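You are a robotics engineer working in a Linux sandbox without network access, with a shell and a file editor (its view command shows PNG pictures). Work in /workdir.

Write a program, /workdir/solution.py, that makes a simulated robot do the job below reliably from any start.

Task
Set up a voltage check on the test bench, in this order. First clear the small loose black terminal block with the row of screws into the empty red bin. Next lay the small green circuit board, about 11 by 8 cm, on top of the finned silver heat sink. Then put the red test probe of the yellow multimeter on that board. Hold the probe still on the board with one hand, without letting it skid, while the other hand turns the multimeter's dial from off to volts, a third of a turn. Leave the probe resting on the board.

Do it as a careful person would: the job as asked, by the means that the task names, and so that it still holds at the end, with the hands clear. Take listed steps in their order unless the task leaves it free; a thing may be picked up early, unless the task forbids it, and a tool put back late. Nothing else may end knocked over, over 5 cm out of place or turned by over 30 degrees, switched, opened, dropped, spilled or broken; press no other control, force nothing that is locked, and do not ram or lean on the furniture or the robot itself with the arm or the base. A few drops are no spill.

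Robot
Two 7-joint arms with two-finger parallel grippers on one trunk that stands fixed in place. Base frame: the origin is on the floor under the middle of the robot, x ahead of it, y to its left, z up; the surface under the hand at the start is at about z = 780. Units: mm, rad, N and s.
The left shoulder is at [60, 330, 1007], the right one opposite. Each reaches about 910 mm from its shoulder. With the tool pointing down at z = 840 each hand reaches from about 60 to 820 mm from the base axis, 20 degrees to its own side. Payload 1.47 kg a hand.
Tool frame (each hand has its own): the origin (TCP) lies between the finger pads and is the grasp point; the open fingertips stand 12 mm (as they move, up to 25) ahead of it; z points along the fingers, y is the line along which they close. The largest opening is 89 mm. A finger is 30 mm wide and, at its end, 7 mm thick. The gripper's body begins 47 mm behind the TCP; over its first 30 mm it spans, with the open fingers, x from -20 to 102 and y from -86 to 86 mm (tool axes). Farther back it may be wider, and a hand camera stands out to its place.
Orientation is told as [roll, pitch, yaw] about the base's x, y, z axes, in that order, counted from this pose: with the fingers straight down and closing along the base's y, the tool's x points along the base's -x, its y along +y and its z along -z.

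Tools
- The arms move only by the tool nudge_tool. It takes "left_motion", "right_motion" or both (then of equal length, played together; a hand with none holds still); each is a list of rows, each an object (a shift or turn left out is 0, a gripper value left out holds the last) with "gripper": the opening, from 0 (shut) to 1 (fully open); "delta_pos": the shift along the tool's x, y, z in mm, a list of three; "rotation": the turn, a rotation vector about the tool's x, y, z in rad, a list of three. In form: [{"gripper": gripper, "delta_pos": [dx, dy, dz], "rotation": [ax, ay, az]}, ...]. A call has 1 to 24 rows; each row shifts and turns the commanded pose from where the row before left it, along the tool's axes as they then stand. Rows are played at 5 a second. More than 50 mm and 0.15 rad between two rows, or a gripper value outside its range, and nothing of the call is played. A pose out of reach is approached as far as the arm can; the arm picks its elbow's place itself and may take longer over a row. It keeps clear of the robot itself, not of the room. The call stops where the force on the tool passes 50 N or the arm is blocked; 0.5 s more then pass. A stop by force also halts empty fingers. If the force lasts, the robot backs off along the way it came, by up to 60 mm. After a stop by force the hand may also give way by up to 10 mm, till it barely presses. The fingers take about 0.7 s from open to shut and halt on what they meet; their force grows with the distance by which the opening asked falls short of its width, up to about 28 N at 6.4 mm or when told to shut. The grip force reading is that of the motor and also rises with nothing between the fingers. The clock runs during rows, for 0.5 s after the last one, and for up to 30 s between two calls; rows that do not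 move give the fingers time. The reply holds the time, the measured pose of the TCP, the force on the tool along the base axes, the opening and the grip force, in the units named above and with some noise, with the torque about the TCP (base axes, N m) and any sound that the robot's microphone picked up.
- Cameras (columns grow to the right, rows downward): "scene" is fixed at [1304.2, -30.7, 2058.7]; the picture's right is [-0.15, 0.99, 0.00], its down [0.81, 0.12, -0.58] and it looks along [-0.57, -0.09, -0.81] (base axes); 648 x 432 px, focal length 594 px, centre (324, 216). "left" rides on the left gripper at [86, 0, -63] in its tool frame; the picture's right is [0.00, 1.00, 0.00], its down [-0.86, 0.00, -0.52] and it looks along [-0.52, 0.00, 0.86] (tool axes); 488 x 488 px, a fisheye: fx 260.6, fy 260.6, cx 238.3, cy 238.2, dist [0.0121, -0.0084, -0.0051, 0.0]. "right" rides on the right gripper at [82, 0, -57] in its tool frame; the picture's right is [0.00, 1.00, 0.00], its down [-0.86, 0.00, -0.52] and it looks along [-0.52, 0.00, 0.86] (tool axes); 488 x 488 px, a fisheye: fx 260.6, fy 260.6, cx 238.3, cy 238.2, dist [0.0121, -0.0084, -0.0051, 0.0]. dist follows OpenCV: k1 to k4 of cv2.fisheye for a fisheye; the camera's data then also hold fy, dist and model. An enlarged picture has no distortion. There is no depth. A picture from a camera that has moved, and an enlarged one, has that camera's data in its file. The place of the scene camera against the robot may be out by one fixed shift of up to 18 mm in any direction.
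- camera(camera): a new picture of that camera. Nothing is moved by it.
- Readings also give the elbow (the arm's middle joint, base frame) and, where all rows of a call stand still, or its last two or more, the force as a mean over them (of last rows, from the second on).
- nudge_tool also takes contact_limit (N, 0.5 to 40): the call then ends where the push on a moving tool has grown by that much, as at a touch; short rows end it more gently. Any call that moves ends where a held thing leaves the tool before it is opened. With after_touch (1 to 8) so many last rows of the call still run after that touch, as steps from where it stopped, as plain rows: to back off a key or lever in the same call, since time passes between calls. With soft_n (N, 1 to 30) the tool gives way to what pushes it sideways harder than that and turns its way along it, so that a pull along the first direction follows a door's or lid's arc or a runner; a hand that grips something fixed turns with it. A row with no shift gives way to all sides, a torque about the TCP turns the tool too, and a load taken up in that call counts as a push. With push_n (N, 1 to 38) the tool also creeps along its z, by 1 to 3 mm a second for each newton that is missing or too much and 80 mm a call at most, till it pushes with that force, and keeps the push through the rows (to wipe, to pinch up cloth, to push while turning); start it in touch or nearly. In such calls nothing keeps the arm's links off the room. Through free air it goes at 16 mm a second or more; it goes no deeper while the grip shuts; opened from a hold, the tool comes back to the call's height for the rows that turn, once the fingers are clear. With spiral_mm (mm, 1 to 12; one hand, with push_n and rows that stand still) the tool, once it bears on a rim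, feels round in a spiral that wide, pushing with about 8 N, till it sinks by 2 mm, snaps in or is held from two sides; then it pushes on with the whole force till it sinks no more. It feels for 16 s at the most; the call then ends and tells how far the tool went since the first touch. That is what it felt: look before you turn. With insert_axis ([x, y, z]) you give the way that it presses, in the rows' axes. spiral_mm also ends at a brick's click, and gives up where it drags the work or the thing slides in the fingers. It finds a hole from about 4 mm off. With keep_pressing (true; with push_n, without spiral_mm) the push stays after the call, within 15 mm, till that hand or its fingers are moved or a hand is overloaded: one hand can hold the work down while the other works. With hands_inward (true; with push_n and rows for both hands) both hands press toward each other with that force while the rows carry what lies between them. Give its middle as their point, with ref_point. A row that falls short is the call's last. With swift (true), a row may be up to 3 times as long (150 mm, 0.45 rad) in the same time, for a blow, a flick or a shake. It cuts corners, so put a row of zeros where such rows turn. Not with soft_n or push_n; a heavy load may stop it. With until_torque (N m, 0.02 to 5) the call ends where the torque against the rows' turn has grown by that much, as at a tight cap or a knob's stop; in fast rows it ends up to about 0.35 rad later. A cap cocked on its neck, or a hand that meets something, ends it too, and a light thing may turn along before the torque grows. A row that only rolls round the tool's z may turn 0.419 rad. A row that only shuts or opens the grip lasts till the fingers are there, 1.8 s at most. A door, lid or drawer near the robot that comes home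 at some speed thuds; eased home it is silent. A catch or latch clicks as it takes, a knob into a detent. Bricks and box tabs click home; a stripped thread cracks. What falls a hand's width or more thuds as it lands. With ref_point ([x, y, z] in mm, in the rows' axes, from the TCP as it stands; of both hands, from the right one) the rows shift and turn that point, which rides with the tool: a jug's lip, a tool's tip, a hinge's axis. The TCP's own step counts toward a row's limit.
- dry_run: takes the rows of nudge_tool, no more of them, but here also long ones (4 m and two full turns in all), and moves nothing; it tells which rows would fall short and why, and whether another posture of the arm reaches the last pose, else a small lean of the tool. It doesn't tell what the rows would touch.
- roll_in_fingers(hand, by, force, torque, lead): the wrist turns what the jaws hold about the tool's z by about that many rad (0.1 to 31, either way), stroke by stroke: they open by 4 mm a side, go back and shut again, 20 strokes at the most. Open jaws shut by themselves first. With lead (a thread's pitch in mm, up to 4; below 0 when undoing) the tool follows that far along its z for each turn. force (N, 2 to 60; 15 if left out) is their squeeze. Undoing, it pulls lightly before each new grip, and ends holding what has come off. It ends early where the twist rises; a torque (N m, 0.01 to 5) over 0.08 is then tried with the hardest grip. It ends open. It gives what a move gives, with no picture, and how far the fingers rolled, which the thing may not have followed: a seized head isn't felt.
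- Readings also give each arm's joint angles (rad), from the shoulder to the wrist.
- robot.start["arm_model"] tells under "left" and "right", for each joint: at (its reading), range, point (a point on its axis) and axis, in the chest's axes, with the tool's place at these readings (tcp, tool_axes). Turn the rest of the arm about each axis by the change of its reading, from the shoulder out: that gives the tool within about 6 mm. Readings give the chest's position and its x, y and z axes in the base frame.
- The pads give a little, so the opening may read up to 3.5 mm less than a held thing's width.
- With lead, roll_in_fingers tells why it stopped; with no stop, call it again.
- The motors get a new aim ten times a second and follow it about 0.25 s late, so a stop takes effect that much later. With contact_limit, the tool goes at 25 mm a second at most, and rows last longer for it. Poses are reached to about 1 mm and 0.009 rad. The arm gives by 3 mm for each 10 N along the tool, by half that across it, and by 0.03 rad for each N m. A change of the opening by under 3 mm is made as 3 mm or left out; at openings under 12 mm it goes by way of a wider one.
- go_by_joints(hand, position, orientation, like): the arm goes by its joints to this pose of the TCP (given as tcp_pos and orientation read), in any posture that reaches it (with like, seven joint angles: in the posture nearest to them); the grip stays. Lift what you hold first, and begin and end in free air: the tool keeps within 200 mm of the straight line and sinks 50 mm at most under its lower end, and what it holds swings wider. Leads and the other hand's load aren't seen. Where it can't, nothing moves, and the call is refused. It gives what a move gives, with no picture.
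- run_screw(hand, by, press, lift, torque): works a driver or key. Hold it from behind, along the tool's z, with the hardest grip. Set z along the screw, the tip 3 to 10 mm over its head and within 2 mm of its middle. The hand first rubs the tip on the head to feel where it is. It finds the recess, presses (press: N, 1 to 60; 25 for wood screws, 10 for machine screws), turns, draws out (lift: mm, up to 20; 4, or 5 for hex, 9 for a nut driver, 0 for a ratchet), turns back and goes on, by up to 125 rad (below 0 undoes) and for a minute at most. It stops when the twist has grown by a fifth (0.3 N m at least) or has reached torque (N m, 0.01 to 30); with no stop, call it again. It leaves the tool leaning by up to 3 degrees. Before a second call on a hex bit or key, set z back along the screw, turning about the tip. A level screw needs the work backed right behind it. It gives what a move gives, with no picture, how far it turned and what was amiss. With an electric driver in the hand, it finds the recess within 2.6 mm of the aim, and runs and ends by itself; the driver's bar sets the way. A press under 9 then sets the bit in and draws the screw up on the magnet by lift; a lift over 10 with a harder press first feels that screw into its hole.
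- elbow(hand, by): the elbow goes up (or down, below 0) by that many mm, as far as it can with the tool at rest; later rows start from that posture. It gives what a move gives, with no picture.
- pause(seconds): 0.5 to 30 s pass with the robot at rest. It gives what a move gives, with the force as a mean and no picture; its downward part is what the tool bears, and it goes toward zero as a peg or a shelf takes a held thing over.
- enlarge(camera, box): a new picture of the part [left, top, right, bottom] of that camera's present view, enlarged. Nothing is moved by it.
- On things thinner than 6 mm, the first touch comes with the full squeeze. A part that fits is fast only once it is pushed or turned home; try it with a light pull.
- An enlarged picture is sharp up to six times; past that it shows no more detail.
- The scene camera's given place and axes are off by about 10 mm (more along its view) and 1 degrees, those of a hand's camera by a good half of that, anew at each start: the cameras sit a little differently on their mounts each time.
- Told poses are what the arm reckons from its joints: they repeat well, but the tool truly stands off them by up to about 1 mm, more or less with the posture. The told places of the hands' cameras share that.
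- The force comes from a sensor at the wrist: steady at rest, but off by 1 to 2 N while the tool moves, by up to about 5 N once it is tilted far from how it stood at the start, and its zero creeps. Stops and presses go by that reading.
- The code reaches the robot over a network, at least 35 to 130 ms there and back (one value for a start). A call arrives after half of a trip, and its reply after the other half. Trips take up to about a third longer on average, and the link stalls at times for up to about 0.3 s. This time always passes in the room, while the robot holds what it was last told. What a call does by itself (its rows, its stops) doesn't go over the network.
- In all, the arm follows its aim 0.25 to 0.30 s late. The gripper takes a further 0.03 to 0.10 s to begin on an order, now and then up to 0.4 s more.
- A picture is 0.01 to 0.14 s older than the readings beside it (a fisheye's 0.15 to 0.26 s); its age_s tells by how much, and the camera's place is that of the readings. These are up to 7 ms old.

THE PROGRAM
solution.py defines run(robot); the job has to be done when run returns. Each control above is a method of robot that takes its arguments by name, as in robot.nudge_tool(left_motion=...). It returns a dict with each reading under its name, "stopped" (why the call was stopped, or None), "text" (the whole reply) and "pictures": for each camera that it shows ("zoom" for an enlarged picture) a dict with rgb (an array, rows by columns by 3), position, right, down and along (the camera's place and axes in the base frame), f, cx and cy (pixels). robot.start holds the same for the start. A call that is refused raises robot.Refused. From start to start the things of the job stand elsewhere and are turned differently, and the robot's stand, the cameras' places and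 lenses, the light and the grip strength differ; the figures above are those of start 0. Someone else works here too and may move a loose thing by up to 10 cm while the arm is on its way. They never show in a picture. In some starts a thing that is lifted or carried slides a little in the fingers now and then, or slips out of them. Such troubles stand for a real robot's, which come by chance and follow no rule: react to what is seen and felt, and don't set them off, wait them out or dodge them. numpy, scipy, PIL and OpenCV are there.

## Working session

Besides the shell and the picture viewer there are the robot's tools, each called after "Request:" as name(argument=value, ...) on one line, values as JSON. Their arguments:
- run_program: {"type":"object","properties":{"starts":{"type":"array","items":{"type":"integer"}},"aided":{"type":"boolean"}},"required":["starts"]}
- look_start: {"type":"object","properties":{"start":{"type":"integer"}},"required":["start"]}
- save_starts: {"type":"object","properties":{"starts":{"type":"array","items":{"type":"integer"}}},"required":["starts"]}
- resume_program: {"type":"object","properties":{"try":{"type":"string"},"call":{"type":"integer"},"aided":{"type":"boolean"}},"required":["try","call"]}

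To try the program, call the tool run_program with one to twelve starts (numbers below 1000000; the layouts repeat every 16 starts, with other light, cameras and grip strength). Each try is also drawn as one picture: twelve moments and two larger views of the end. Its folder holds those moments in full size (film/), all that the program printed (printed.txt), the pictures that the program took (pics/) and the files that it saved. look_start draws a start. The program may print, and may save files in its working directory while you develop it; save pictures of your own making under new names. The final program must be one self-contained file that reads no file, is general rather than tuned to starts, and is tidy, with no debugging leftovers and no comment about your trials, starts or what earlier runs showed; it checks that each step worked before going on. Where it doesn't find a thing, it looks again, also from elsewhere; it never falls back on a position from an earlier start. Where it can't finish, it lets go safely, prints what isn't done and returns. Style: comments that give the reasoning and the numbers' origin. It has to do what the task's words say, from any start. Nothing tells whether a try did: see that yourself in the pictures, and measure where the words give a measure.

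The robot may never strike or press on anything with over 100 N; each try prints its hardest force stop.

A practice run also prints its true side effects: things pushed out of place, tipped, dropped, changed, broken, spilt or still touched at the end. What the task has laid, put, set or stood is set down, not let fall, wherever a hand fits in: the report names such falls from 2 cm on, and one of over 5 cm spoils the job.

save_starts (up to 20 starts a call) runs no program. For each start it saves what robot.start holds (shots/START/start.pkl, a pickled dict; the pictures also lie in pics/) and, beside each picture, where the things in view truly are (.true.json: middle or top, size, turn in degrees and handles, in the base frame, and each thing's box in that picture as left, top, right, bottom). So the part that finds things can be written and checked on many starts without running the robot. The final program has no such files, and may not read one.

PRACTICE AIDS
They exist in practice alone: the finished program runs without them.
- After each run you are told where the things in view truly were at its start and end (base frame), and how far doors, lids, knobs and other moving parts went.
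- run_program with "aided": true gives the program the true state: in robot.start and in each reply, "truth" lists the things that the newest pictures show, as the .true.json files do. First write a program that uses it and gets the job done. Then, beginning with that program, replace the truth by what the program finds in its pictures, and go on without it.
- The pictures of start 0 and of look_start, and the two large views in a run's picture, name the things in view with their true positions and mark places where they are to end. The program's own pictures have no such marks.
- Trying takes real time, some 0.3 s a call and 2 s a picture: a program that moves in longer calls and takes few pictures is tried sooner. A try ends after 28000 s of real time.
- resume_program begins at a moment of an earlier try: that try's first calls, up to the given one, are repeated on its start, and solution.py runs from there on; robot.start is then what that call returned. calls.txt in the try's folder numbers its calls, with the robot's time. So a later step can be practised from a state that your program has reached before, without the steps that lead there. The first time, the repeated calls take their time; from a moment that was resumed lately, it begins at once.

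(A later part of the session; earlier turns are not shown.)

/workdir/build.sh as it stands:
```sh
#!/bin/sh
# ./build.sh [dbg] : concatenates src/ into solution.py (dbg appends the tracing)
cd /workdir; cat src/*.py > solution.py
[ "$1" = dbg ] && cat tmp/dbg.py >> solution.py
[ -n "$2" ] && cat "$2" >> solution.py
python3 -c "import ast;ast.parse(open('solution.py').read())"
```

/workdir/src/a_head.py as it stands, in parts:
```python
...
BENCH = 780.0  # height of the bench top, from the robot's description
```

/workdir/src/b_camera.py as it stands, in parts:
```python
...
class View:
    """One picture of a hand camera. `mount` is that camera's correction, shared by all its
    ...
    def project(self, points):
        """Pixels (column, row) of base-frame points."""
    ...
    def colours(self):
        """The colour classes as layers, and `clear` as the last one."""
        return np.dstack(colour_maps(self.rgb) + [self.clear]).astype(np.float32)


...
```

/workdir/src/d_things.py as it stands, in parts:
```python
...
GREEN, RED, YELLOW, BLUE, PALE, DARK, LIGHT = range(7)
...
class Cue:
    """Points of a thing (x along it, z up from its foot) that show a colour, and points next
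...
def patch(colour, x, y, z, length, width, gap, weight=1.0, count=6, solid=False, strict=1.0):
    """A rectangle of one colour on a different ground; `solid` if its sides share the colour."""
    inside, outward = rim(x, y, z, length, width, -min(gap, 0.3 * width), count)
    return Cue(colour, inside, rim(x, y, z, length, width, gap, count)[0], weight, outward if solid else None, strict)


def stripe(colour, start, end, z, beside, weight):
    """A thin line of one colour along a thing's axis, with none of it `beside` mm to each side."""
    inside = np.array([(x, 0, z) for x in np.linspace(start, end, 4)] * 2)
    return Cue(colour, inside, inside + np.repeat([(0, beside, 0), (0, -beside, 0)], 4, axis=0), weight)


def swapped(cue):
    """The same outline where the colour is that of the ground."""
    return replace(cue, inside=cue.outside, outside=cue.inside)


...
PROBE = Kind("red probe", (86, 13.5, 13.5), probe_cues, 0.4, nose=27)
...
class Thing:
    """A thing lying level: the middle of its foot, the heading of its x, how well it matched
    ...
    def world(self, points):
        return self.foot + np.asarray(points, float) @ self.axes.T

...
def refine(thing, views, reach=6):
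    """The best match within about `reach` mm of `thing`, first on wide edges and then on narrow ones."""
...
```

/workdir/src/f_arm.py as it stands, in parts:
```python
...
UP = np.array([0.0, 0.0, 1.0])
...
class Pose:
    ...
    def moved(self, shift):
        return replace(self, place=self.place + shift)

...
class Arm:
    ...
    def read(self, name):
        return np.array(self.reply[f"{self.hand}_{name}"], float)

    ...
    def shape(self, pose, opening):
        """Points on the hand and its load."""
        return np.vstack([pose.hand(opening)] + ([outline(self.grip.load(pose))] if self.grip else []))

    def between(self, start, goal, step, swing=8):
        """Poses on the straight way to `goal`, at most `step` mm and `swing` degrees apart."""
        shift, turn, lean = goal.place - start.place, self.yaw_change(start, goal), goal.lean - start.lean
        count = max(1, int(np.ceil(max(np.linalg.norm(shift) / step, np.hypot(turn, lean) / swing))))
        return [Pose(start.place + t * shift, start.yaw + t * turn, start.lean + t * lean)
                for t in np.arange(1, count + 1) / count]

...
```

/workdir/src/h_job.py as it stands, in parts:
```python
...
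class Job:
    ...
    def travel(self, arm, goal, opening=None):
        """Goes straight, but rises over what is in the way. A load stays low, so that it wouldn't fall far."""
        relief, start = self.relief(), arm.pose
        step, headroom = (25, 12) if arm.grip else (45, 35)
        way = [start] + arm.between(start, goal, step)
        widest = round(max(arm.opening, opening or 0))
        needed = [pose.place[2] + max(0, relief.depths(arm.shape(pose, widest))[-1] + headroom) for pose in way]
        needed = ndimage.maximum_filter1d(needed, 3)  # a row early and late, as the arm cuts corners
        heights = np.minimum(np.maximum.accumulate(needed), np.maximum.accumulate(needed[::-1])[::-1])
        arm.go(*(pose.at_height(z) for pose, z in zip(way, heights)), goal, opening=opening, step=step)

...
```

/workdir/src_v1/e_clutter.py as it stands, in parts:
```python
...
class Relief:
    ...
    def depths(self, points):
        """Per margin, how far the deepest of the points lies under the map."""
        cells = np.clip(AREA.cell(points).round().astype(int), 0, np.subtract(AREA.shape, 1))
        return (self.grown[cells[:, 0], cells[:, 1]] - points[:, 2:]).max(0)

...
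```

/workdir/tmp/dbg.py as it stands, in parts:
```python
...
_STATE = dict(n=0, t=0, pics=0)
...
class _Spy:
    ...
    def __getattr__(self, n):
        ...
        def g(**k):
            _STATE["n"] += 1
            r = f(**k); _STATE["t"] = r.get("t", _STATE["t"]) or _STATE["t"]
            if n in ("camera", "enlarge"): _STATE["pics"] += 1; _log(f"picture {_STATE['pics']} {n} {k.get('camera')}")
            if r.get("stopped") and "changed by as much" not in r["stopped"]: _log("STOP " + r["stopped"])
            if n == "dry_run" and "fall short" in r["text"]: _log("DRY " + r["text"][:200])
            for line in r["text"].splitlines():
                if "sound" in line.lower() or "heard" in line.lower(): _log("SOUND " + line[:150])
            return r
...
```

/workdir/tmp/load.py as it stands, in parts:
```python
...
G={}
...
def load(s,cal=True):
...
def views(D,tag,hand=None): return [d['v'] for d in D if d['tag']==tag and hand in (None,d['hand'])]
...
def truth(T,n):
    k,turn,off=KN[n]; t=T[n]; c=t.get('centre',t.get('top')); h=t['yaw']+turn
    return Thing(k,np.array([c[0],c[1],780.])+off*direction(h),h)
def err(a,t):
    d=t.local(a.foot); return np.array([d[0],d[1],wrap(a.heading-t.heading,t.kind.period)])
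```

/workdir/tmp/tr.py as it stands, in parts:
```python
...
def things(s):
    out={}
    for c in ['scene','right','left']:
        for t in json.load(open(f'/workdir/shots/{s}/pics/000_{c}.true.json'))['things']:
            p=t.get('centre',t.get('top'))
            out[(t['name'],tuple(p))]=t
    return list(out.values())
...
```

```bash
cd /workdir && cat > tmp/lg.sh <<'E'
#!/bin/sh
# lg.sh RUN_DIR FROM_PATTERN [TO_PATTERN]
grep -v picture runs/$1/log.txt | sed -e 's/ m0.00 s0.00//g; s/ \. / /g; s/-> None //; s/ j3=.*//' | cut -c1-${W:-150} | sed -n "/$2/,/${3:-zzzzzz}/p"
E
chmod +x tmp/lg.sh; tmp/lg.sh 013_start48 'plan_move \[probe' | grep -v -e meter -e dial; echo; tmp/lg.sh 013_start56 'plan_move \[probe' | grep -v -e meter -e dial; grep -h unfold runs/013*/log.txt | wc -l
```

```text
 134.1 #75 plan_move [probe [right left]] -> [P(2.0 right G(t180 l-10 s-12 k0 o36) probe(502,-207,836,-56)) True] 
 137.7 #77 find [probe right] -> probe(412,-198,780,103 m0.80 s1.00) 
 137.7 #78 plan_move [probe [right]] -> [P(3.6 right G(t180 l0 s-12 k30 o55) probe(502,-207,836,-56)) True] 
 141.6 #80 confirm [probe right] -> True probe(412,-198,780,103 m0.70 s1.00)
 145.5 #82 feel [(410,-186,807.8,-47,0) 4] -> False right at (410,-187,807.4,-47,-0) o54.7 F[ 0.3  0.  -0.1]
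 147.1 #83 set_fingers [0] right at (410,-187,807.8,-47,-0) o13.3 F[ 0.4 -0.2  1.3]
 148.4 #84 lift [right] 
 155.5 #87 confirm [board right] -> True board(505,-213,816,88 m0.78 s0.80)
 155.5 #87 aim [right board probe(502,-207,836,-56)] -> probe(501,-208,836,-56) 
 161.6 #89 feel [(508,-218,855.8,124,0) 2] -> True right at (509,-218,864.9,124,0) o2.4 F[ 0.4 -0.4  2. ]
 163.2 #90 set_fingers [55] right at (508,-218,864.5,124,0) o54.7 F[0.2 0.  0.3]
 165.9 #93 plan_move [probe [right left]] -> [P(0.4 right G(t0 l0 s0 k0 o36) probe(502,-208,836,-56)) True] 
 173.1 #96 find [probe right] -> probe(461,-161,780,-96 m0.90 s1.00) 
 173.1 #97 plan_move [probe [right left]] -> [P(4.7 right G(t0 l0 s-43 k0 o36) probe(502,-208,836,-56)) True] 
 177.2 #99 find [probe right] -> probe(461,-162,780,-96 m0.89 s1.00) 
 177.2 #100 plan_move [probe [right]] -> [P(1.8 right G(t0 l0 s-43 k0 o36) probe(502,-208,836,-56)) True] 
 180.6 #102 confirm [probe right] -> True probe(461,-161,780,-97 m0.74 s1.00)
 184.4 #104 feel [(466,-118,807.8,-97,0) 4] -> False right at (466,-118,807.2,-96,-0) o35.5 F[-0.1 -0.2  0.4]
 186.0 #105 set_fingers [0] right at (466,-118,807.2,-96,-0) o13.6 F[-0.2 -0.1  0.5]
 188.9 #107 feel [(447,-111,815.6,-96,0) 5] -> False right at (446,-111,815.6,-96,0) o13.6 F[ 0.4 -0.5 -0.3]
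 188.9 #107 lift [right] 
 192.0 #109 confirm [board right] -> True board(505,-212,816,88 m0.89 s1.00)
 192.0 #109 aim [right board probe(502,-208,836,-56)] -> probe(502,-207,836,-56) 
 198.2 #111 feel [(478,-171,855.8,-56,0) 2] -> True right at (478,-170,863.0,-56,-0) o13.6 F[ 0.1 -0.3  0.3]
 199.6 #112 set_fingers [36] right at (478,-170,863.0,-56,-0) o36.4 F[ 0.3 -0.2 -0.1]
 202.2 #115 find [probe right] -> probe(503,-206,836,124 m0.80 s1.00) 
 204.7 #117 find [probe right] -> probe(503,-206,836,124 m0.84 s1.00) 
 207.3 #119 confirm [probe right] -> True probe(503,-206,836,124 m0.79 s1.00)
 211.2 #121 feel [(503,-206,863.8,-56,0) 4] -> False right at (502,-206,864.0,-56,0) o26.4 F[ 0.  -0.3  0.1]
 212.6 #122 set_fingers [0] right at (502,-206,863.9,-56,-0) o13.6 F[ 0.1 -0.3  0.1]
 216.3 #124 probe_is_held [] -> True 
 224.8 #130 probe_is_held [] -> True 
 229.0 #132 feel [(464,220,849.9,178,0) 4] -> False left at (464,220,849.5,178,0) o60.9 F[ 0.2 -0.6 -0.5]
 230.7 #133 set_fingers [0] left at (464,220,849.7,178,0) o37.6 F[-0.1 -0.4 -0.6]
 236.1 #135 set_fingers [61] left at (464,220,849.7,58,0) o61.2 F[ 0.3  0.1 -0.2]
 244.1 #140 set_fingers [26] right at (502,-207,862.7,-56,-0) o26.4 F[ 0.2 -0.3  0. ]
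 246.7 #143 find [probe right] -> probe(501,-208,836,123 m0.91 s1.00) 

 112.4 #61 plan_move [probe [right left]] -> [P(13.6 left G(t180 l0 s0 k0 o36) probe(418,-180,836,-70)) True] 
 116.5 #63 find [probe left] -> probe(637,164,780,95 m0.92 s1.00) 
 116.5 #64 plan_move [probe [left]] -> [P(14.2 left G(t180 l0 s0 k0 o36) probe(418,-180,836,-70)) True] 
 126.1 #66 STOP stopped in row 3 (left hand): the force on the tool passed its limit at 50 N (the readings are from after the stop); the commanded pos
 127.3 #68 plan_move [probe [right left]] -> [P(14.3 left G(t0 l0 s0 k0 o36) probe(414,-187,836,5)) True] 
 135.8 #71 find [probe left] -> probe(637,164,780,94 m0.90 s1.00) 
 135.8 #72 plan_move [probe [left]] -> [P(9.0 left G(t0 l0 s34 k-30 o55) probe(414,-187,836,5)) True] 
 139.9 #74 confirm [probe left] -> True probe(637,164,780,95 m0.75 s1.00)
 143.6 #76 feel [(634,198,807.8,65,0) 4] -> False left at (634,198,807.0,66,0) o55.2 F[ 0.1 -0.1  0.4]
 145.2 #77 set_fingers [0] left at (634,198,807.2,66,0) o13.2 F[-0.1  0.2  0.3]
 149.6 #79 feel [(664,146,815.1,66,0) 5] -> False left at (665,145,816.1,66,0) o13.2 F[-0.2 -0.2  0. ]
 149.6 #79 lift [left] 
 154.5 #81 confirm [board left] -> True board(420,-187,816,46 m0.52 s0.70)
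 154.5 #81 aim [left board probe(414,-187,836,5)] -> probe(414,-188,836,5) 
 160.1 #83 feel [(448,-185,855.8,5,0) 2] -> True left at (447,-186,868.1,5,0) o12.9 F[ 0.  -0.1  0.7]
 161.7 #84 set_fingers [55] left at (447,-186,868.1,5,-0) o55.2 F[0.1 0.  0. ]
 164.2 #87 find [probe left] -> probe(414,-189,836,5 m0.91 s1.00) 
 173.4 #90 find [probe right] -> probe(412,-189,836,5 m0.84 s1.00) 
 176.0 #92 confirm [probe right] -> True probe(414,-189,836,4 m0.68 s1.00)
 179.8 #94 feel [(414,-189,863.8,-176,0) 4] -> False right at (413,-190,864.6,-175,0) o35.6 F[ 0.9 -0.1 -0.1]
 181.2 #95 set_fingers [0] right at (413,-190,864.4,-175,0) o12.9 F[ 0.7 -0.3 -0.1]
 184.9 #97 probe_is_held [] -> True 
 193.0 #103 probe_is_held [] -> True 
 197.2 #105 feel [(464,271,849.9,178,0) 4] -> False left at (463,270,850.0,178,-0) o61.3 F[0.  0.1 0.3]
 198.8 #106 set_fingers [0] left at (463,271,850.2,178,0) o37.5 F[-2.2  1.   1.2]
 204.2 #108 set_fingers [61] left at (464,270,850.1,58,0) o61.3 F[-0.4  0.   0.2]
 212.1 #113 set_fingers [36] right at (412,-189,863.4,-175,0) o36.1 F[ 0.8 -0.5 -0.3]
 214.7 #116 find [probe right] -> probe(412,-189,836,5 m0.82 s1.00) 
14
```

```bash
cd /workdir && cat tmp/lay.py | head -30; cat tmp/load.py; cat tmp/p1.py; ls tmp/*.png | head -30
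```

```text
from load import *
for s in range(16,32):
    D,M,T=load(s); o=f'{s%16:2d} '
    for n in KN:
        t=truth(T,n); o+=f'{n.split()[-1][:5]}({t.foot[0]:.0f},{t.foot[1]:.0f},{t.heading:.0f}) '
    for n in ('black probe','scope probe'):
        if n in T: c=T[n]['centre']; o+=f'{n[:5]}({c[0]:.0f},{c[1]:.0f}) '
    print(o)
import pickle,glob,sys,time,numpy as np,cv2,os
G={}
exec('\n'.join(open(f).read() for f in sorted(glob.glob('/workdir/src/*.py'))),G); globals().update({k:v for k,v in G.items() if not k.startswith('__')})
def load(s,cal=True):
    D=pickle.load(open(f'/workdir/data/{s}.pkl','rb')); M={'left':np.zeros(6),'right':np.zeros(6)}
    if cal: M=pickle.load(open('/workdir/data/mounts.pk','rb'))[s]
    T={}
    for d in D:
        d['v']=View(d['pic'],M[d['hand']],d['tcp'],d['R'],d['opening'])
        for t in d['truth'] or []:
            n=t['name']
            if n=='test probe' and t['yaw']==-85: n='black probe'
            T[n]=t
    return D,M,T
def views(D,tag,hand=None): return [d['v'] for d in D if d['tag']==tag and hand in (None,d['hand'])]
KN={'terminal block':(BLOCK,0,0),'red reject bin':(BIN,270,0),'control board':(BOARD,0,0),'heat sink':(SINK,90,0),'test probe':(PROBE,0,-13),'multimeter':(METER,90,0)}
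def truth(T,n):
    k,turn,off=KN[n]; t=T[n]; c=t.get('centre',t.get('top')); h=t['yaw']+turn
    return Thing(k,np.array([c[0],c[1],780.])+off*direction(h),h)
def err(a,t):
    d=t.local(a.foot); return np.array([d[0],d[1],wrap(a.heading-t.heading,t.kind.period)])
from load import *
class FR:
    start={}
G['Arm'].can_reach=lambda s,*g: True
L,R=Arm(FR,'left'),Arm(FR,'right')
def draw(rel,p,t):
    h=rel.grown[...,0]-BENCH
    im=cv2.resize(cv2.applyColorMap(np.clip(np.sqrt(h/163)*255,0,255).astype(np.uint8),cv2.COLORMAP_TURBO),None,fx=6,fy=6,interpolation=cv2.INTER_NEAREST)
    px=lambda q: ((AREA.cell(q)+.5)*6).astype(int)
    for q in outline(t): cv2.circle(im,tuple(px(q)[::-1].tolist()),1,(0,0,255),-1)
    for q in p.grip.taking(t).hand(p.grip.opening):
        if q[2]<BENCH+66: cv2.circle(im,tuple(px(q)[::-1].tolist()),1,(255,255,255),-1)
    r,c=px(t.foot); im=cv2.copyMakeBorder(im,300,300,300,300,cv2.BORDER_CONSTANT); return im[r:r+600,c:c+600]
for s in map(int,sys.argv[1:]):
    D,M,T=load(s); V=views(D,'start')+views(D,'survey'); C=Clutter(V); th={KN[n][0]:truth(T,n) for n in KN}
    for v in V: C.carve(v,th.values())
    o=f'{s%16:2d}'; t0=time.time()
    for kind,goals,tag in ((BLOCK,in_bin,'terminal block'),(BOARD,on_sink,'control board'),(PROBE,on_board,'test probe')):
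        for v in views(D,tag): C.carve(v,th.values())
        rel=C.relief([t for k,t in th.items() if k is not kind])
        p=best_plan([R,L] if kind is PROBE else [R],th[kind],goals(th),rel,[])
        if not p: o+=' NONE'; continue
        g=p.grip; a=p.arm
        o+=f' | {p.cost:.1f} {a.hand[0]} t{g.turn} l{g.lean} s{g.shift} k{g.skew} o{g.opening:.0f} c{hand_cost(a,g.taking(th[kind]),g.opening,rel):.1f}/{hand_cost(a,g.pose(p.goal),g.opening,rel):.1f} d{a.yaw_change(g.taking(th[kind]),g.pose(p.goal)):.0f}'
        if kind is PROBE: cv2.imwrite(f'p{s}.png',draw(rel,p,th[kind]))
        th[kind]=p.goal
    print(o,f'{time.time()-t0:.0f}s')
tmp/m.png
tmp/p16.png
tmp/p17.png
tmp/p18.png
tmp/p19.png
tmp/p20.png
tmp/p21.png
tmp/p22.png
tmp/p23.png
tmp/p24.png
tmp/p25.png
tmp/p26.png
tmp/p27.png
tmp/p28.png
tmp/p29.png
tmp/p30.png
tmp/p31.png
tmp/scene0.png
tmp/scene1.png
tmp/scene2.png
tmp/scene3.png
```

```bash
cd /workdir/tmp && python3 lay.py; python3 -c "
from load import *
D,M,T=load(24)
for n,t in T.items(): print(n,{k:v for k,v in t.items() if k in('centre','top','size','yaw')})
"; cd ../runs/013_start56/pics; ls | grep png | tr '\n' ' '
```

```text
 0 block(778,-232,146) bin(507,-589,367) board(620,-260,0) sink(504,-211,88) probe(411,-197,103) multi(478,224,12) black(514,-76) scope(618,-156) 
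 1 block(846,-384,166) bin(552,-609,248) board(670,-260,0) sink(475,-200,56) probe(476,2,86) multi(528,224,12) black(564,-76) scope(668,-156) 
 2 block(782,-147,169) bin(529,-381,360) board(670,-160,0) sink(550,-97,90) probe(458,-139,-123) multi(528,324,12) black(564,24) scope(668,-56) 
 3 block(779,-365,-11) bin(545,-496,340) board(640,-217,-2) sink(459,-196,-15) probe(674,126,20) multi(478,274,12) black(514,-26) scope(618,-106) 
 4 block(782,-315,-104) bin(538,-530,356) board(620,-260,0) sink(440,-221,132) probe(422,-68,-76) multi(478,224,12) black(514,-76) scope(618,-156) 
 5 block(725,-166,49) bin(454,-438,397) board(620,-210,0) sink(485,-189,126) probe(396,25,-117) multi(478,274,12) black(514,-26) scope(618,-106) 
 6 block(768,-433,-123) bin(502,-472,403) board(741,-173,-178) sink(500,-147,90) probe(407,-6,-179) multi(478,274,12) black(514,-26) scope(618,-106) 
 7 block(572,-349,3) bin(456,-554,313) board(620,-260,0) sink(439,-221,249) probe(700,72,34) multi(478,224,12) black(514,-76) scope(618,-156) 
 8 block(770,-223,-177) bin(534,-514,188) board(620,-210,0) sink(419,-185,47) probe(636,163,94) multi(478,274,12) black(514,-26) scope(618,-106) 
 9 block(637,-252,-39) bin(581,-441,275) board(670,-160,0) sink(441,-65,-78) probe(444,24,-3) multi(528,324,12) black(564,24) scope(668,-56) 
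10 block(784,-172,-7) bin(552,-396,185) board(620,-210,0) sink(499,-165,-86) probe(393,-174,-49) multi(478,274,12) black(514,-26) scope(618,-106) 
11 block(821,-322,-114) bin(636,-532,138) board(641,-296,-60) sink(449,-240,220) probe(484,67,-44) multi(528,274,12) black(564,-26) scope(668,-105) 
12 block(692,-430,-53) bin(502,-580,300) board(620,-260,0) sink(445,-230,33) probe(493,29,12) multi(478,224,12) black(515,-76) scope(618,-155) 
13 block(788,-346,-81) bin(480,-482,409) board(637,-252,-160) sink(426,-169,248) probe(436,-48,91) multi(478,274,12) black(514,-26) scope(618,-105) 
14 block(487,-185,70) bin(479,-384,420) board(632,-175,0) sink(392,-144,98) probe(386,28,-121) multi(478,324,12) black(514,24) scope(618,-56) 
15 block(806,-494,-132) bin(508,-536,394) board(684,-317,-15) sink(470,-293,-4) probe(460,-155,-64) multi(528,224,12) black(564,-76) scope(668,-156) 
terminal block {'centre': [770.0, -223.0, 792.0], 'size': [70.0, 30.0, 24.0], 'yaw': -177.0}
red reject bin {'top': [534.0, -514.0, 784.0], 'size': [148.0, 228.0], 'yaw': -82.0}
control board {'centre': [620.0, -210.0, 790.0], 'size': [110.0, 75.0, 20.0], 'yaw': 0.0}
heat sink {'centre': [419.0, -185.0, 798.0], 'size': [70.0, 110.0, 36.0], 'yaw': -43.0}
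test probe {'centre': [635.0, 176.0, 787.0], 'size': [112.0, 13.0, 14.0], 'yaw': 94.0}
multimeter dial {'centre': [463.0, 270.0, 833.0]}
load bank handwheel {'centre': [540.0, 133.0, 828.0]}
black probe {'centre': [514.0, -26.0, 787.0], 'size': [112.0, 13.0, 14.0], 'yaw': -85.0}
multimeter {'centre': [478.0, 274.0, 800.0], 'size': [94.0, 180.0, 40.0], 'yaw': -78.0}
parts bin {'centre': [534.0, -514.0, 817.0], 'size': [160.0, 240.0, 75.0], 'yaw': -82.0}
bench breaker lever {'centre': [650.0, 296.0, 877.0]}
probe lead {'centre': [400.0, 156.0, 705.0]}
scope probe {'centre': [618.0, -106.0, 787.0], 'size': [112.0, 13.0, 14.0], 'yaw': -82.0}
bit case {'centre': [680.0, 555.0, 794.0], 'size': [115.0, 50.0, 28.0], 'yaw': -85.0}
hook-up wire {'centre': [733.0, -21.0, 783.0]}
scope lead {'centre': [803.0, 38.0, 919.0]}
red welding plug {'centre': [856.0, -117.0, 791.0], 'size': [68.0, 22.0, 22.0], 'yaw': 80.0}
welding lead {'centre': [1034.0, -271.0, 788.0]}
sense lead {'centre': [857.0, 108.0, 891.0]}
meter box power switch {'centre': [894.0, 38.0, 1100.0]}
000_left.png 000_right.png 000_scene.png 005_left.png 007_left.png 010_left.png 012_left.png 018_right.png 022_right.png 024_right.png 027_right.png 031_right.png 035_right.png 043_right.png 050_right.png 054_right.png 057_right.png 065_right.png 072_right.png 078_left.png 089_left.png 092_left.png 101_left.png 108_left.png 112_right.png 114_right.png 122_left.png 123_zoom.png 125_left.png 135_left.png 136_zoom.png 141_right.png 
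```

```bash
cd /workdir && cat >> tmp/dbg.py <<'E'
import pickle as _pk
_DUMP = []
def _plain(t): return (t.kind.name, t.foot, t.heading, t.match, t.seen, t.lead)
def _dumping(name):
    f = getattr(Job, name)
    def g(self, kind, *a, **k):
        try: return f(self, kind, *a, **k)
        finally:
            d = dict(call=name, n=_STATE["n"], kind=kind.name, things=[_plain(t) for t in self.things.values()])
            if name == "plan_move":
                if kind is PROBE: d["heights"] = (self.relief(but=kind).grown[..., 0] - BENCH).astype(np.uint8); d["edge"] = self.clutter.front_edge
            else:
                v = a[0].last_view
                d["view"] = dict(pic=dict(rgb=v.rgb, position=v.told_place, right=v.told_axes[:, 0], down=v.told_axes[:, 1], along=v.told_axes[:, 2], f=v.focal[0], fy=v.focal[1], cx=v.centre[0], cy=v.centre[1], dist=v.dist, model="fisheye"), mount=v.mount.copy(), tcp=v.tcp, R=v.tool_axes, opening=v.opening, load=v.load and _plain(v.load))
                d["truth"] = _STATE.get("truth")
            _DUMP.append(d)
    setattr(Job, name, g)
for _n in ("plan_move", "find", "confirm"): _dumping(_n)
_run2 = run
def run(robot):
    try: _run2(robot)
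    finally: _pk.dump(_DUMP, open("dump.pkl", "wb"))
E
sed -i 's/_STATE\["pics"\] += 1;/_STATE["pics"] += 1; _STATE["truth"] = r.get("truth");/' tmp/dbg.py
cat >> tmp/load.py <<'E'
KINDS={k.name:k for k in G.values() if isinstance(k,Kind)}
def unplain(p): return Thing(KINDS[p[0]],*p[1:])
def dump(run):
    L=pickle.load(open(f'/workdir/runs/{run}/dump.pkl','rb'))
    for d in L:
        d['things']={KINDS[p[0]]:unplain(p) for p in d['things']}; d['kind']=KINDS[d['kind']]
        if 'view' in d:
            v=d['view']; d['v']=View(v['pic'],v['mount'],v['tcp'],v['R'],v['opening'],v['load'] and unplain(v['load']))
        T={}
        for t in d.get('truth') or []:
            n=t['name']
            if n=='test probe' and t['yaw']==-85: n='black probe'
            T[n]=t
        d['T']=T
    return L
class FR:
    start={}
E
python3 - <<'E'
def sub(path, old, new):
    s=open(path).read(); assert s.count(old)==1, (path, old[:60], s.count(old)); open(path,'w').write(s.replace(old,new))
H='/workdir/src/h_job.py'
sub(H,'''        """Goes straight, but rises over what is in the way. A load stays low, so that it wouldn't fall far."""
        relief, start = self.relief(), arm.pose
        step, headroom = (25, 12) if arm.grip else (45, 35)
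        way = [start] + arm.between(start, goal, step)
        widest = round(max(arm.opening, opening or 0))
''','''        """Goes straight, but rises over what is in the way. A load stays low, so that it wouldn't
        fall far. It ends above the goal if anything is within 6 mm there: that part has to be felt."""
        relief, start = self.relief(), arm.pose
        step, headroom = (25, 12) if arm.grip else (45, 35)
        goal = goal.moved(max(0, relief.depths(arm.shape(goal, round(opening or arm.opening)))[2]) * UP)
        way = [start] + arm.between(start, goal, step)
        widest = round(max(arm.opening, opening or 0))
''')
E
./build.sh dbg
```

```text
(no output)
```

Request:
run_program(starts=[64,72,61,59], aided=true)

```text
start 64: the program ran to its end; ended at 240 s after 129 calls; force stops 0; side effects: none; picture: runs/014_start64/film.png
truly, at the start (base frame, mm): terminal block middle [778.0, -232.0, 792.0], turned 146.0 degrees; red reject bin top [507.0, -589.0, 784.0], turned 97.0 degrees; control board middle [620.0, -260.0, 790.0], turned 0.0 degrees; heat sink middle [504.0, -211.0, 798.0], turned -2.0 degrees; test probe middle [408.0, -184.0, 787.0], turned 103.0 degrees; multimeter dial middle [463.0, 221.0, 833.0], turned to 0.0 degrees (shut 0.0, open 240.0); parts bin middle [507.0, -589.0, 817.0], turned 97.0 degrees; load bank handwheel middle [540.0, 83.0, 828.0], turned to 0.0 degrees (shut 0.0, open 180.0); test probe middle [514.0, -76.0, 787.0], turned -85.0 degrees; multimeter middle [478.0, 224.0, 800.0], turned -78.0 degrees
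truly, at the end (base frame, mm): terminal block middle [510.0, -593.0, 796.0], turned 97.0 degrees; red reject bin top [507.0, -589.0, 784.0], turned 97.0 degrees; control board middle [503.0, -207.0, 826.0], turned 85.0 degrees; heat sink middle [501.0, -210.0, 798.0], turned -4.0 degrees; test probe middle [509.0, -226.0, 843.0], turned -53.0 degrees; multimeter dial middle [463.0, 221.0, 833.0], turned to 118.8 degrees (shut 0.0, open 240.0); parts bin middle [507.0, -589.0, 817.0], turned 97.0 degrees; multimeter middle [477.0, 224.0, 800.0], turned -78.0 degrees; load bank handwheel middle [540.0, 83.0, 828.0], turned to 0.0 degrees (shut 0.0, open 180.0); bit case middle [680.0, 505.0, 794.0], turned -85.0 degrees; probe lead middle [367.0, 118.0, 693.0]
truly, parts that move: multimeter dial turns from 0 (shut) to 240 (open) degrees: 0 at the start, 0 to 118.9 on the way, 118.8 at the end; load bank handwheel turns from 0 (shut) to 180 (open) degrees: 0 at the start, 0 to 0 on the way, 0 at the end; bench breaker lever turns from 0 (shut) to 60 (open) degrees: 60 at the start, 60 to 60 on the way, 60 at the end; circuit breaker lever turns from 0 (shut) to 50 (open) degrees: -0 at the start, -0 to -0 on the way, -0 at the end
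Done.
t=240 calls=129 pics=33

start 72: the program ran to its end; ended at 221 s after 112 calls; force stops 0; side effects: none; picture: runs/014_start72/film.png
truly, at the start (base frame, mm): terminal block middle [770.0, -223.0, 792.0], turned -177.0 degrees; red reject bin top [534.0, -514.0, 784.0], turned -82.0 degrees; control board middle [620.0, -210.0, 790.0], turned 0.0 degrees; heat sink middle [419.0, -185.0, 798.0], turned -43.0 degrees; test probe middle [635.0, 176.0, 787.0], turned 94.0 degrees; multimeter dial middle [463.0, 270.0, 833.0], turned to 0.0 degrees (shut 0.0, open 240.0); load bank handwheel middle [540.0, 133.0, 828.0], turned to 0.0 degrees (shut 0.0, open 180.0); multimeter middle [478.0, 274.0, 800.0], turned -78.0 degrees; parts bin middle [534.0, -514.0, 817.0], turned -82.0 degrees; bench breaker lever middle [650.0, 296.0, 877.0], turned to 60.0 degrees (shut 0.0, open 60.0); test probe middle [514.0, -26.0, 787.0], turned -85.0 degrees
truly, at the end (base frame, mm): terminal block middle [533.0, -511.0, 796.0], turned 98.0 degrees; red reject bin top [534.0, -514.0, 784.0], turned -82.0 degrees; control board middle [419.0, -186.0, 826.0], turned 47.0 degrees; heat sink middle [419.0, -185.0, 798.0], turned -43.0 degrees; test probe middle [425.0, -188.0, 843.0], turned 4.0 degrees; multimeter dial middle [463.0, 270.0, 833.0], turned to 119.4 degrees (shut 0.0, open 240.0); bench breaker lever middle [650.0, 296.0, 877.0], turned to 60.0 degrees (shut 0.0, open 60.0); parts bin middle [534.0, -514.0, 817.0], turned -82.0 degrees; multimeter middle [478.0, 273.0, 800.0], turned -78.0 degrees; load bank handwheel middle [540.0, 133.0, 828.0], turned to 0.0 degrees (shut 0.0, open 180.0); probe lead middle [366.0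, 168.0, 693.0]
truly, parts that move: multimeter dial turns from 0 (shut) to 240 (open) degrees: 0 at the start, 0 to 119.5 on the way, 119.4 at the end; load bank handwheel turns from 0 (shut) to 180 (open) degrees: 0 at the start, 0 to 0 on the way, 0 at the end; bench breaker lever turns from 0 (shut) to 60 (open) degrees: 60 at the start, 60 to 60 on the way, 60 at the end; meter box range dial turns from 0 (shut) to 240 (open) degrees: 0 at the start, 0 to 0 on the way, 0 at the end; meter box power switch turns from 0 (shut) to 60 (open) degrees: 60 at the start, 60 to 60 on the way, 60 at the end
Done.
t=221 calls=112 pics=29

start 61: the program ran to its end; ended at 193 s after 107 calls; force stops 0; side effects: none; picture: runs/014_start61/film.png
truly, at the start (base frame, mm): terminal block middle [788.0, -346.0, 792.0], turned -81.0 degrees; red reject bin top [480.0, -482.0, 784.0], turned 139.0 degrees; control board middle [637.0, -252.0, 790.0], turned -160.0 degrees; heat sink middle [426.0, -169.0, 798.0], turned 158.0 degrees; test probe middle [436.0, -35.0, 787.0], turned 91.0 degrees; multimeter dial middle [463.0, 270.0, 833.0], turned to 0.0 degrees (shut 0.0, open 240.0); load bank handwheel middle [540.0, 133.0, 828.0], turned to 0.0 degrees (shut 0.0, open 180.0); multimeter middle [478.0, 274.0, 800.0], turned -78.0 degrees; test probe middle [514.0, -26.0, 787.0], turned -85.0 degrees; bench breaker lever middle [650.0, 296.0, 877.0], turned to 60.0 degrees (shut 0.0, open 60.0); probe lead middle [367.0, 169.0, 693.0]; parts bin middle [480.0, -482.0, 817.0], turned 139.0 degrees; scope probe middle [618.0, -106.0, 787.0], turned -82.0 degrees
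truly, at the end (base frame, mm): terminal block middle [484.0, -484.0, 796.0], turned -131.0 degrees; red reject bin top [480.0, -482.0, 784.0], turned 139.0 degrees; control board middle [426.0, -169.0, 826.0], turned -112.0 degrees; heat sink middle [426.0, -169.0, 798.0], turned 158.0 degrees; test probe middle [432.0, -167.0, 843.0], turned -46.0 degrees; multimeter dial middle [463.0, 270.0, 833.0], turned to 119.5 degrees (shut 0.0, open 240.0); parts bin middle [480.0, -482.0, 817.0], turned 139.0 degrees; bench breaker lever middle [650.0, 296.0, 877.0], turned to 60.0 degrees (shut 0.0, open 60.0); multimeter middle [477.0, 273.0, 800.0], turned -79.0 degrees; load bank handwheel middle [540.0, 133.0, 828.0], turned to 0.0 degrees (shut 0.0, open 180.0); bit case middle [680.0, 555.0, 794.0], turned -85.0 degrees; probe lead middle [367.0, 168.0, 693.0]
truly, parts that move: multimeter dial turns from 0 (shut) to 240 (open) degrees: 0 at the start, 0 to 120.2 on the way, 119.5 at the end; load bank handwheel turns from 0 (shut) to 180 (open) degrees: 0 at the start, 0 to 0 on the way, 0 at the end; bench breaker lever turns from 0 (shut) to 60 (open) degrees: 60 at the start, 60 to 60 on the way, 60 at the end; meter box power switch turns from 0 (shut) to 60 (open) degrees: 60 at the start, 60 to 60 on the way, 60 at the end; meter box range dial turns from 0 (shut) to 240 (open) degrees: 0 at the start, 0 to 0 on the way, 0 at the end
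Done.
t=194 calls=107 pics=28

start 59: the program ran to its end; ended at 196 s after 107 calls; force stops 0; side effects: none; picture: runs/014_start59/film.png
truly, at the start (base frame, mm): terminal block middle [821.0, -322.0, 792.0], turned -115.0 degrees; red reject bin top [636.0, -532.0, 784.0], turned -132.0 degrees; control board middle [641.0, -296.0, 790.0], turned -60.0 degrees; heat sink middle [449.0, -240.0, 798.0], turned 130.0 degrees; test probe middle [493.0, 58.0, 787.0], turned -44.0 degrees; multimeter dial middle [513.0, 270.0, 833.0], turned to 0.0 degrees (shut 0.0, open 240.0); load bank handwheel middle [590.0, 133.0, 828.0], turned to 0.0 degrees (shut 0.0, open 180.0); test probe middle [564.0, -26.0, 787.0], turned -85.0 degrees; multimeter middle [528.0, 274.0, 800.0], turned -78.0 degrees; probe lead middle [417.0, 169.0, 693.0]; scope probe middle [668.0, -106.0, 787.0], turned -82.0 degrees; bench breaker lever middle [700.0, 296.0, 877.0], turned to 60.0 degrees (shut 0.0, open 60.0)
truly, at the end (base frame, mm): terminal block middle [638.0, -531.0, 796.0], turned -41.0 degrees; red reject bin top [636.0, -532.0, 784.0], turned -132.0 degrees; control board middle [449.0, -242.0, 826.0], turned -141.0 degrees; heat sink middle [449.0, -240.0, 798.0], turned 130.0 degrees; test probe middle [450.0, -246.0, 843.0], turned -75.0 degrees; multimeter dial middle [512.0, 268.0, 833.0], turned to 118.8 degrees (shut 0.0, open 240.0); multimeter middle [526.0, 270.0, 800.0], turned -79.0 degrees; bench breaker lever middle [700.0, 296.0, 877.0], turned to 60.0 degrees (shut 0.0, open 60.0); parts bin middle [636.0, -532.0, 817.0], turned -132.0 degrees; load bank handwheel middle [590.0, 133.0, 828.0], turned to 0.0 degrees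 (shut 0.0, open 180.0); probe lead middle [415.0, 167.0, 690.0]; bit case middle [730.0, 555.0, 794.0], turned -85.0 degrees
truly, parts that move: multimeter dial turns from 0 (shut) to 240 (open) degrees: 0 at the start, 0 to 118.8 on the way, 118.8 at the end; load bank handwheel turns from 0 (shut) to 180 (open) degrees: 0 at the start, 0 to 0 on the way, 0 at the end; bench breaker lever turns from 0 (shut) to 60 (open) degrees: 60 at the start, 60 to 60 on the way, 60 at the end; meter box range dial turns from 0 (shut) to 240 (open) degrees: 0 at the start, 0 to 0 on the way, 0 at the end; meter box power switch turns from 0 (shut) to 60 (open) degrees: 60 at the start, 60 to 60 on the way, 60 at the end
Done.
t=196 calls=107 pics=28
```

```bash
cd /workdir && tmp/lg.sh 014_start64 'plan_move \[probe' | grep -v -e meter -e dial; echo; tmp/lg.sh 014_start72 'plan_move \[probe' 'aim'; cat > tmp/dv.py <<'E'
from load import *
# dv.py RUN KINDWORD : montage of the views with the estimate drawn in
L=[d for d in dump(sys.argv[1]) if 'v' in d and sys.argv[2] in d['kind'].name]
if len(sys.argv)>3: L=L[int(sys.argv[3]):int(sys.argv[4])]
ims=[]
for d in L:
    v=d['v']; t=d['things'][d['kind']]; im=v.rgb[...,::-1].copy()
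    if t.lead is not None and d['call']=='find':
        for p in v.project(t.lead).astype(int): cv2.circle(im,tuple(p.tolist()),0,(255,255,0),-1)
    lo,hi=t.kind.box
    q=v.project(t.world([(lo[0],lo[1],hi[2]),(hi[0],lo[1],hi[2]),(hi[0],hi[1],hi[2]),(lo[0],hi[1],hi[2])])).astype(np.int32)
    cv2.polylines(im,[q],True,(255,0,255),1)
    cv2.putText(im,f"{d['n']} {d['call']} m{t.match:.2f}",(5,380),0,0.6,(0,255,255),2); ims.append(im[:400,40:440])
while len(ims)%4: ims.append(ims[0]*0)
cv2.imwrite('m.png',np.vstack([np.hstack(ims[i:i+4]) for i in range(0,len(ims),4)]))
E
cd tmp; python3 dv.py 014_start64 probe
```

```text
 113.4 #58 plan_move [probe [right left]] -> [P(2.2 right G(t180 l-10 s-12 k0 o36) probe(500,-205,836,-56)) True] 
 117.1 #60 find [probe right] -> probe(411,-198,780,103 m0.76 s1.00) 
 117.1 #61 plan_move [probe [right]] -> [P(3.7 right G(t180 l0 s-12 k30 o55) probe(500,-205,836,-56)) True] 
 121.2 #63 confirm [probe right] -> True probe(412,-198,780,102 m0.69 s0.99)
 125.1 #65 feel [(409,-186,807.8,-48,0) 4] -> False right at (408,-185,808.1,-48,-0) o54.9 F[ 0.1  0.1 -0.1]
 126.8 #66 set_fingers [0] right at (408,-185,808.6,-48,-0) o13.2 F[-0.2  0.   0.8]
 128.1 #67 lift [right] 
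 135.3 #70 confirm [board right] -> True board(505,-211,816,88 m0.75 s0.82)
 135.3 #70 aim [right board probe(500,-205,836,-56)] -> probe(501,-205,836,-56) 
 141.1 #72 feel [(508,-215,855.8,124,0) 2] -> True right at (507,-216,864.4,124,-0) o12.9 F[-0.3  0.   0.6]
 142.7 #73 set_fingers [55] right at (507,-216,864.4,124,-0) o55.2 F[-0.3 -0.2 -0.1]
 145.4 #76 find [probe right] -> probe(570,-205,780,-169 m0.58 s1.00) 
 145.4 #77 plan_move [probe [right left]] -> [P(5.9 right G(t0 l-10 s-24 k0 o26) probe(501,-205,836,-56)) True] 
 151.2 #79 find [probe right] -> probe(564,-220,780,25 m0.45 s1.00) 
 151.2 #80 plan_move [probe [right left]] -> [P(1.7 right G(t180 l0 s-34 k0 o36) probe(501,-205,836,-56)) True] 
 155.0 #82 find [probe right] -> probe(567,-222,780,28 m0.47 s1.00) 
 155.0 #83 plan_move [probe [right]] -> [P(1.7 right G(t180 l0 s-34 k0 o36) probe(501,-205,836,-56)) True] 
 158.1 #85 confirm [probe right] -> True probe(564,-225,780,29 m0.49 s1.00)
 162.0 #87 feel [(594,-209,807.8,-151,0) 4] -> False right at (593,-208,808.0,-151,-0) o36.1 F[-0.1 -0.3  0.5]
 168.0 #88 set_fingers [0] right at (594,-208,808.5,-151,-0) o13.7 F[0.3 0.4 2. ]
 171.7 #90 feel [(624,-235,815.0,-150,-0) 5] -> False right at (624,-235,815.7,-151,-0) o13.7 F[-0.2  0.3 -0.4]
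 171.7 #90 lift [right] 
 175.6 #92 confirm [board right] -> True board(504,-207,816,85 m0.78 s0.89)
 175.6 #92 aim [right board probe(501,-205,836,-56)] -> probe(500,-202,836,-56) 
 180.2 #94 feel [(519,-230,855.8,124,0) 2] -> True right at (519,-230,876.7,124,-0) o13.7 F[-0.2 -0.2 -0.7]
 181.6 #95 set_fingers [36] right at (519,-230,876.7,124,-0) o35.6 F[-0.1 -0.1 -0.5]
 184.3 #98 find [probe right] -> probe(502,-215,836,-53 m0.47 s1.00) 
 186.9 #100 find [probe right] -> probe(504,-217,836,-53 m0.49 s1.00) 
 189.6 #102 confirm [probe right] -> True probe(503,-216,836,-53 m0.48 s1.00)
 193.7 #104 feel [(529,-251,863.8,127,0) 4] -> False right at (528,-252,864.2,127,-0) o35.6 F[-0.1  0.  -0.3]
 195.3 #105 set_fingers [0] right at (528,-252,864.4,127,-0) o13.2 F[-0.1  0.   0. ]
 199.0 #107 probe_is_held [] -> True 
 207.2 #113 probe_is_held [] -> True 
 211.5 #115 feel [(463,221,849.9,-168,0) 4] -> False left at (462,221,850.1,-168,0) o60.8 F[-1.1  0.5  0.4]
 213.0 #116 set_fingers [0] left at (462,221,850.5,-168,0) o39.2 F[-0.7 -0.2  0.3]
 218.5 #118 set_fingers [61] left at (462,221,850.4,73,0) o61.3 F[-1.3  1.   0.2]
 225.8 #123 set_fingers [36] right at (527,-251,862.3,127,0) o36.1 F[-0.2  0.  -0.3]
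 228.5 #126 find [probe right] -> probe(501,-216,836,-53 m0.51 s1.00) 
 240.4 #129 unfold [] right

 117.2 #61 plan_move [probe [right left]] -> [P(14.2 left G(t180 l0 s0 k0 o36) probe(417,-180,836,-70)) True] 
 125.9 #64 find [probe left] -> probe(637,161,780,94 m0.91 s1.00) 
 125.9 #65 plan_move [probe [left]] -> [P(13.9 left G(t0 l0 s34 k-30 o55) probe(413,-187,836,5)) True] 
 136.3 #68 confirm [probe left] -> True probe(636,164,780,95 m0.76 s1.00)
 140.7 #70 feel [(633,197,807.8,65,0) 4] -> False left at (633,197,808.0,65,0) o55.2 F[ 0.4 -0.2 -0.1]
 142.3 #71 set_fingers [0] left at (632,197,808.1,65,-0) o13.2 F[ 0.2  0.  -0.6]
 146.8 #73 feel [(678,158,815.9,65,-0) 5] -> False left at (678,158,815.2,65,0) o13.2 F[ 0.  -0.2 -0.7]
 146.8 #73 lift [left] 
 151.8 #75 confirm [board left] -> True board(420,-186,816,46 m0.36 s0.44)
 151.8 #75 aim [left board probe(413,-187,836,5)] -> probe(413,-187,836,5) 
```

View /workdir/tmp/m.png

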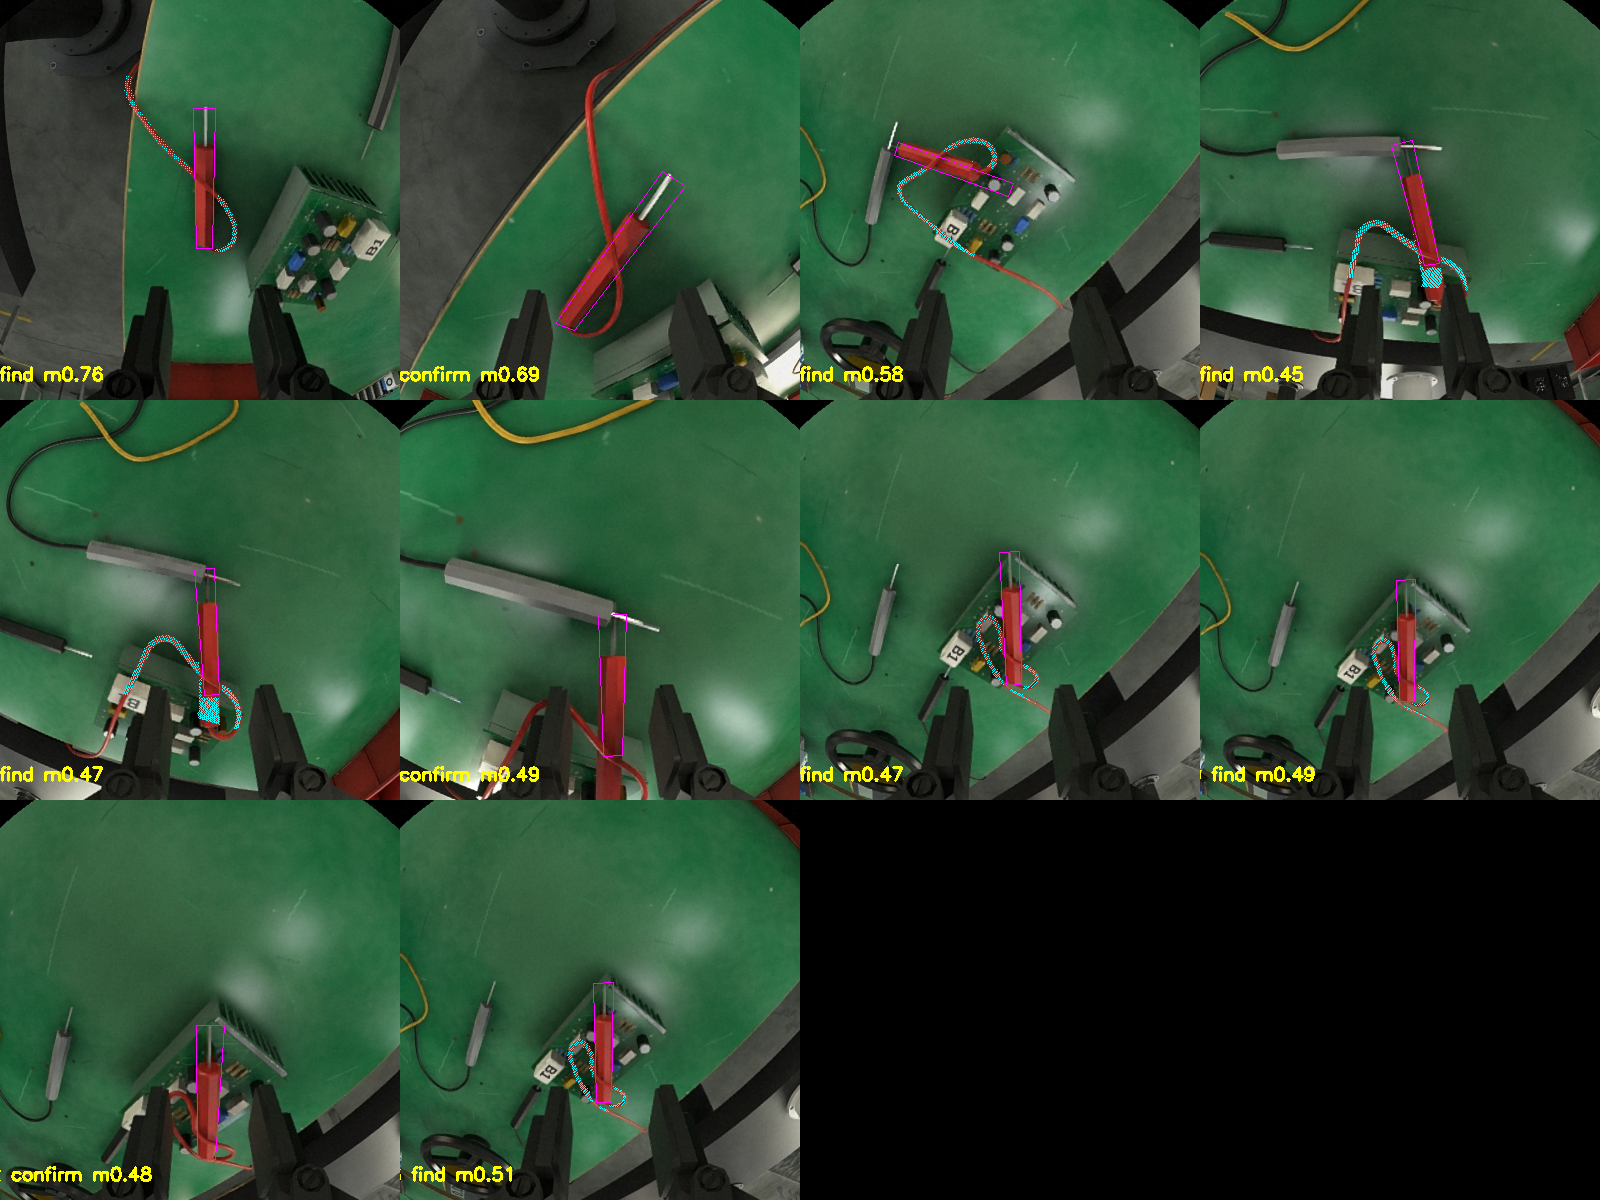

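```bash
cd /workdir/tmp && cat > e1.py <<'E'
from load import *
cases=[]
for s in range(16,32):
    D,M,T=load(s); t=truth(T,'test probe')
    cases.append((f's{s}',t,views(D,'survey')))
    for v in views(D,'test probe')[:1]: cases.append((f'c{s}',t,[v]))
for run in sorted(glob.glob('/workdir/runs/*/dump.pkl')):
    run=run.split('/')[-2]
    for d in dump(run):
        if d['call']=='find' and d['kind'] is PROBE and 'test probe' in d['T']:
            t=truth(d['T'],'test probe'); z=d['T']['test probe']['centre'][2]
            if min(abs(z-787),abs(z-843))<3: cases.append((f"{run[-2:]}#{d['n']}",replace(t,foot=np.r_[t.foot[:2],780 if z<800 else 836]),[d['v']]))
def base(gap):
    sh = np.array([(end, side, 0) for end in (-1, 1) for side in (-1, 1)])
    return [patch(RED, 0, 0, 7, 86, 13.5, gap, 1, 10, strict=2), Cue(RED, sh * (43 - gap, 4.5, 0) + (0, 0, 7), sh * (43 + gap, 4.5, 0) + (0, 0, 7), 0.25)]
fan=np.array([(-x,y,6) for x in (47,51) for y in (-5,-2.5,0,2.5,5)])
variants={'old':lambda g:base(g)+[stripe(RED, -46, -52, 6, 8, 0.06), swapped(stripe(GREEN, 50, 66, 7, 5, 0.06))],
 'new':lambda g:base(g)+[Cue(RED,fan,fan*(-1,1,1),0.12), swapped(stripe(GREEN, 50, 66, 7, 5, 0.05)), swapped(stripe(RED, 50, 66, 7, 5, 0.05))]}
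for name,c in variants.items():
    K=replace(PROBE,cues=c); out=[]
    for tag,t,V in cases:
        a=refine(replace(t,kind=K),V); b=refine(replace(a,heading=a.heading+180),V); out.append((a.match-b.match,tag,a.match,err(a,t)[0]))
    out.sort(); print(name,len(out),' '.join(f'{t}:{d:.3f}' for d,t,m,e in out[:9]),'| median',np.median([o[0] for o in out]).round(3))
    print('   lowest', ' '.join(f'{t}:{m:.2f}' for d,t,m,e in sorted(out,key=lambda o:o[2])[:8]), 'along err', np.mean([o[3] for o in out]).round(1), np.std([o[3] for o in out]).round(1))
L=[d for d in dump('014_start64') if d['call']=='find' and d['kind'] is PROBE]
ims=[]
for d in (L[0],L[-3]):
    v=d['v']; ims+= [v.rgb[140:340,140:340,::-1], np.repeat((v.colours[140:340,140:340,RED,None]*255).astype(np.uint8),3,2)]
cv2.imwrite('m.png',cv2.resize(np.hstack(ims),None,fx=2,fy=2,interpolation=cv2.INTER_NEAREST))
E
python3 e1.py
```

```text
old 48 s24:-0.013 s16:0.005 s17:0.006 s29:0.007 c24:0.009 s22:0.010 s31:0.010 s19:0.011 c22:0.015 | median 0.033
   lowest 64#98:0.47 64#100:0.48 s28:0.48 s24:0.50 64#126:0.53 s31:0.66 s16:0.70 c28:0.70 along err -0.2 1.2
new 48 s24:-0.002 s19:0.007 s23:0.010 s28:0.022 s16:0.023 s31:0.024 s20:0.026 s22:0.033 s30:0.036 | median 0.056
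   lowest s28:0.45 s24:0.46 64#126:0.48 64#98:0.48 64#100:0.48 s31:0.62 c28:0.65 s16:0.66 along err -0.2 1.2
```

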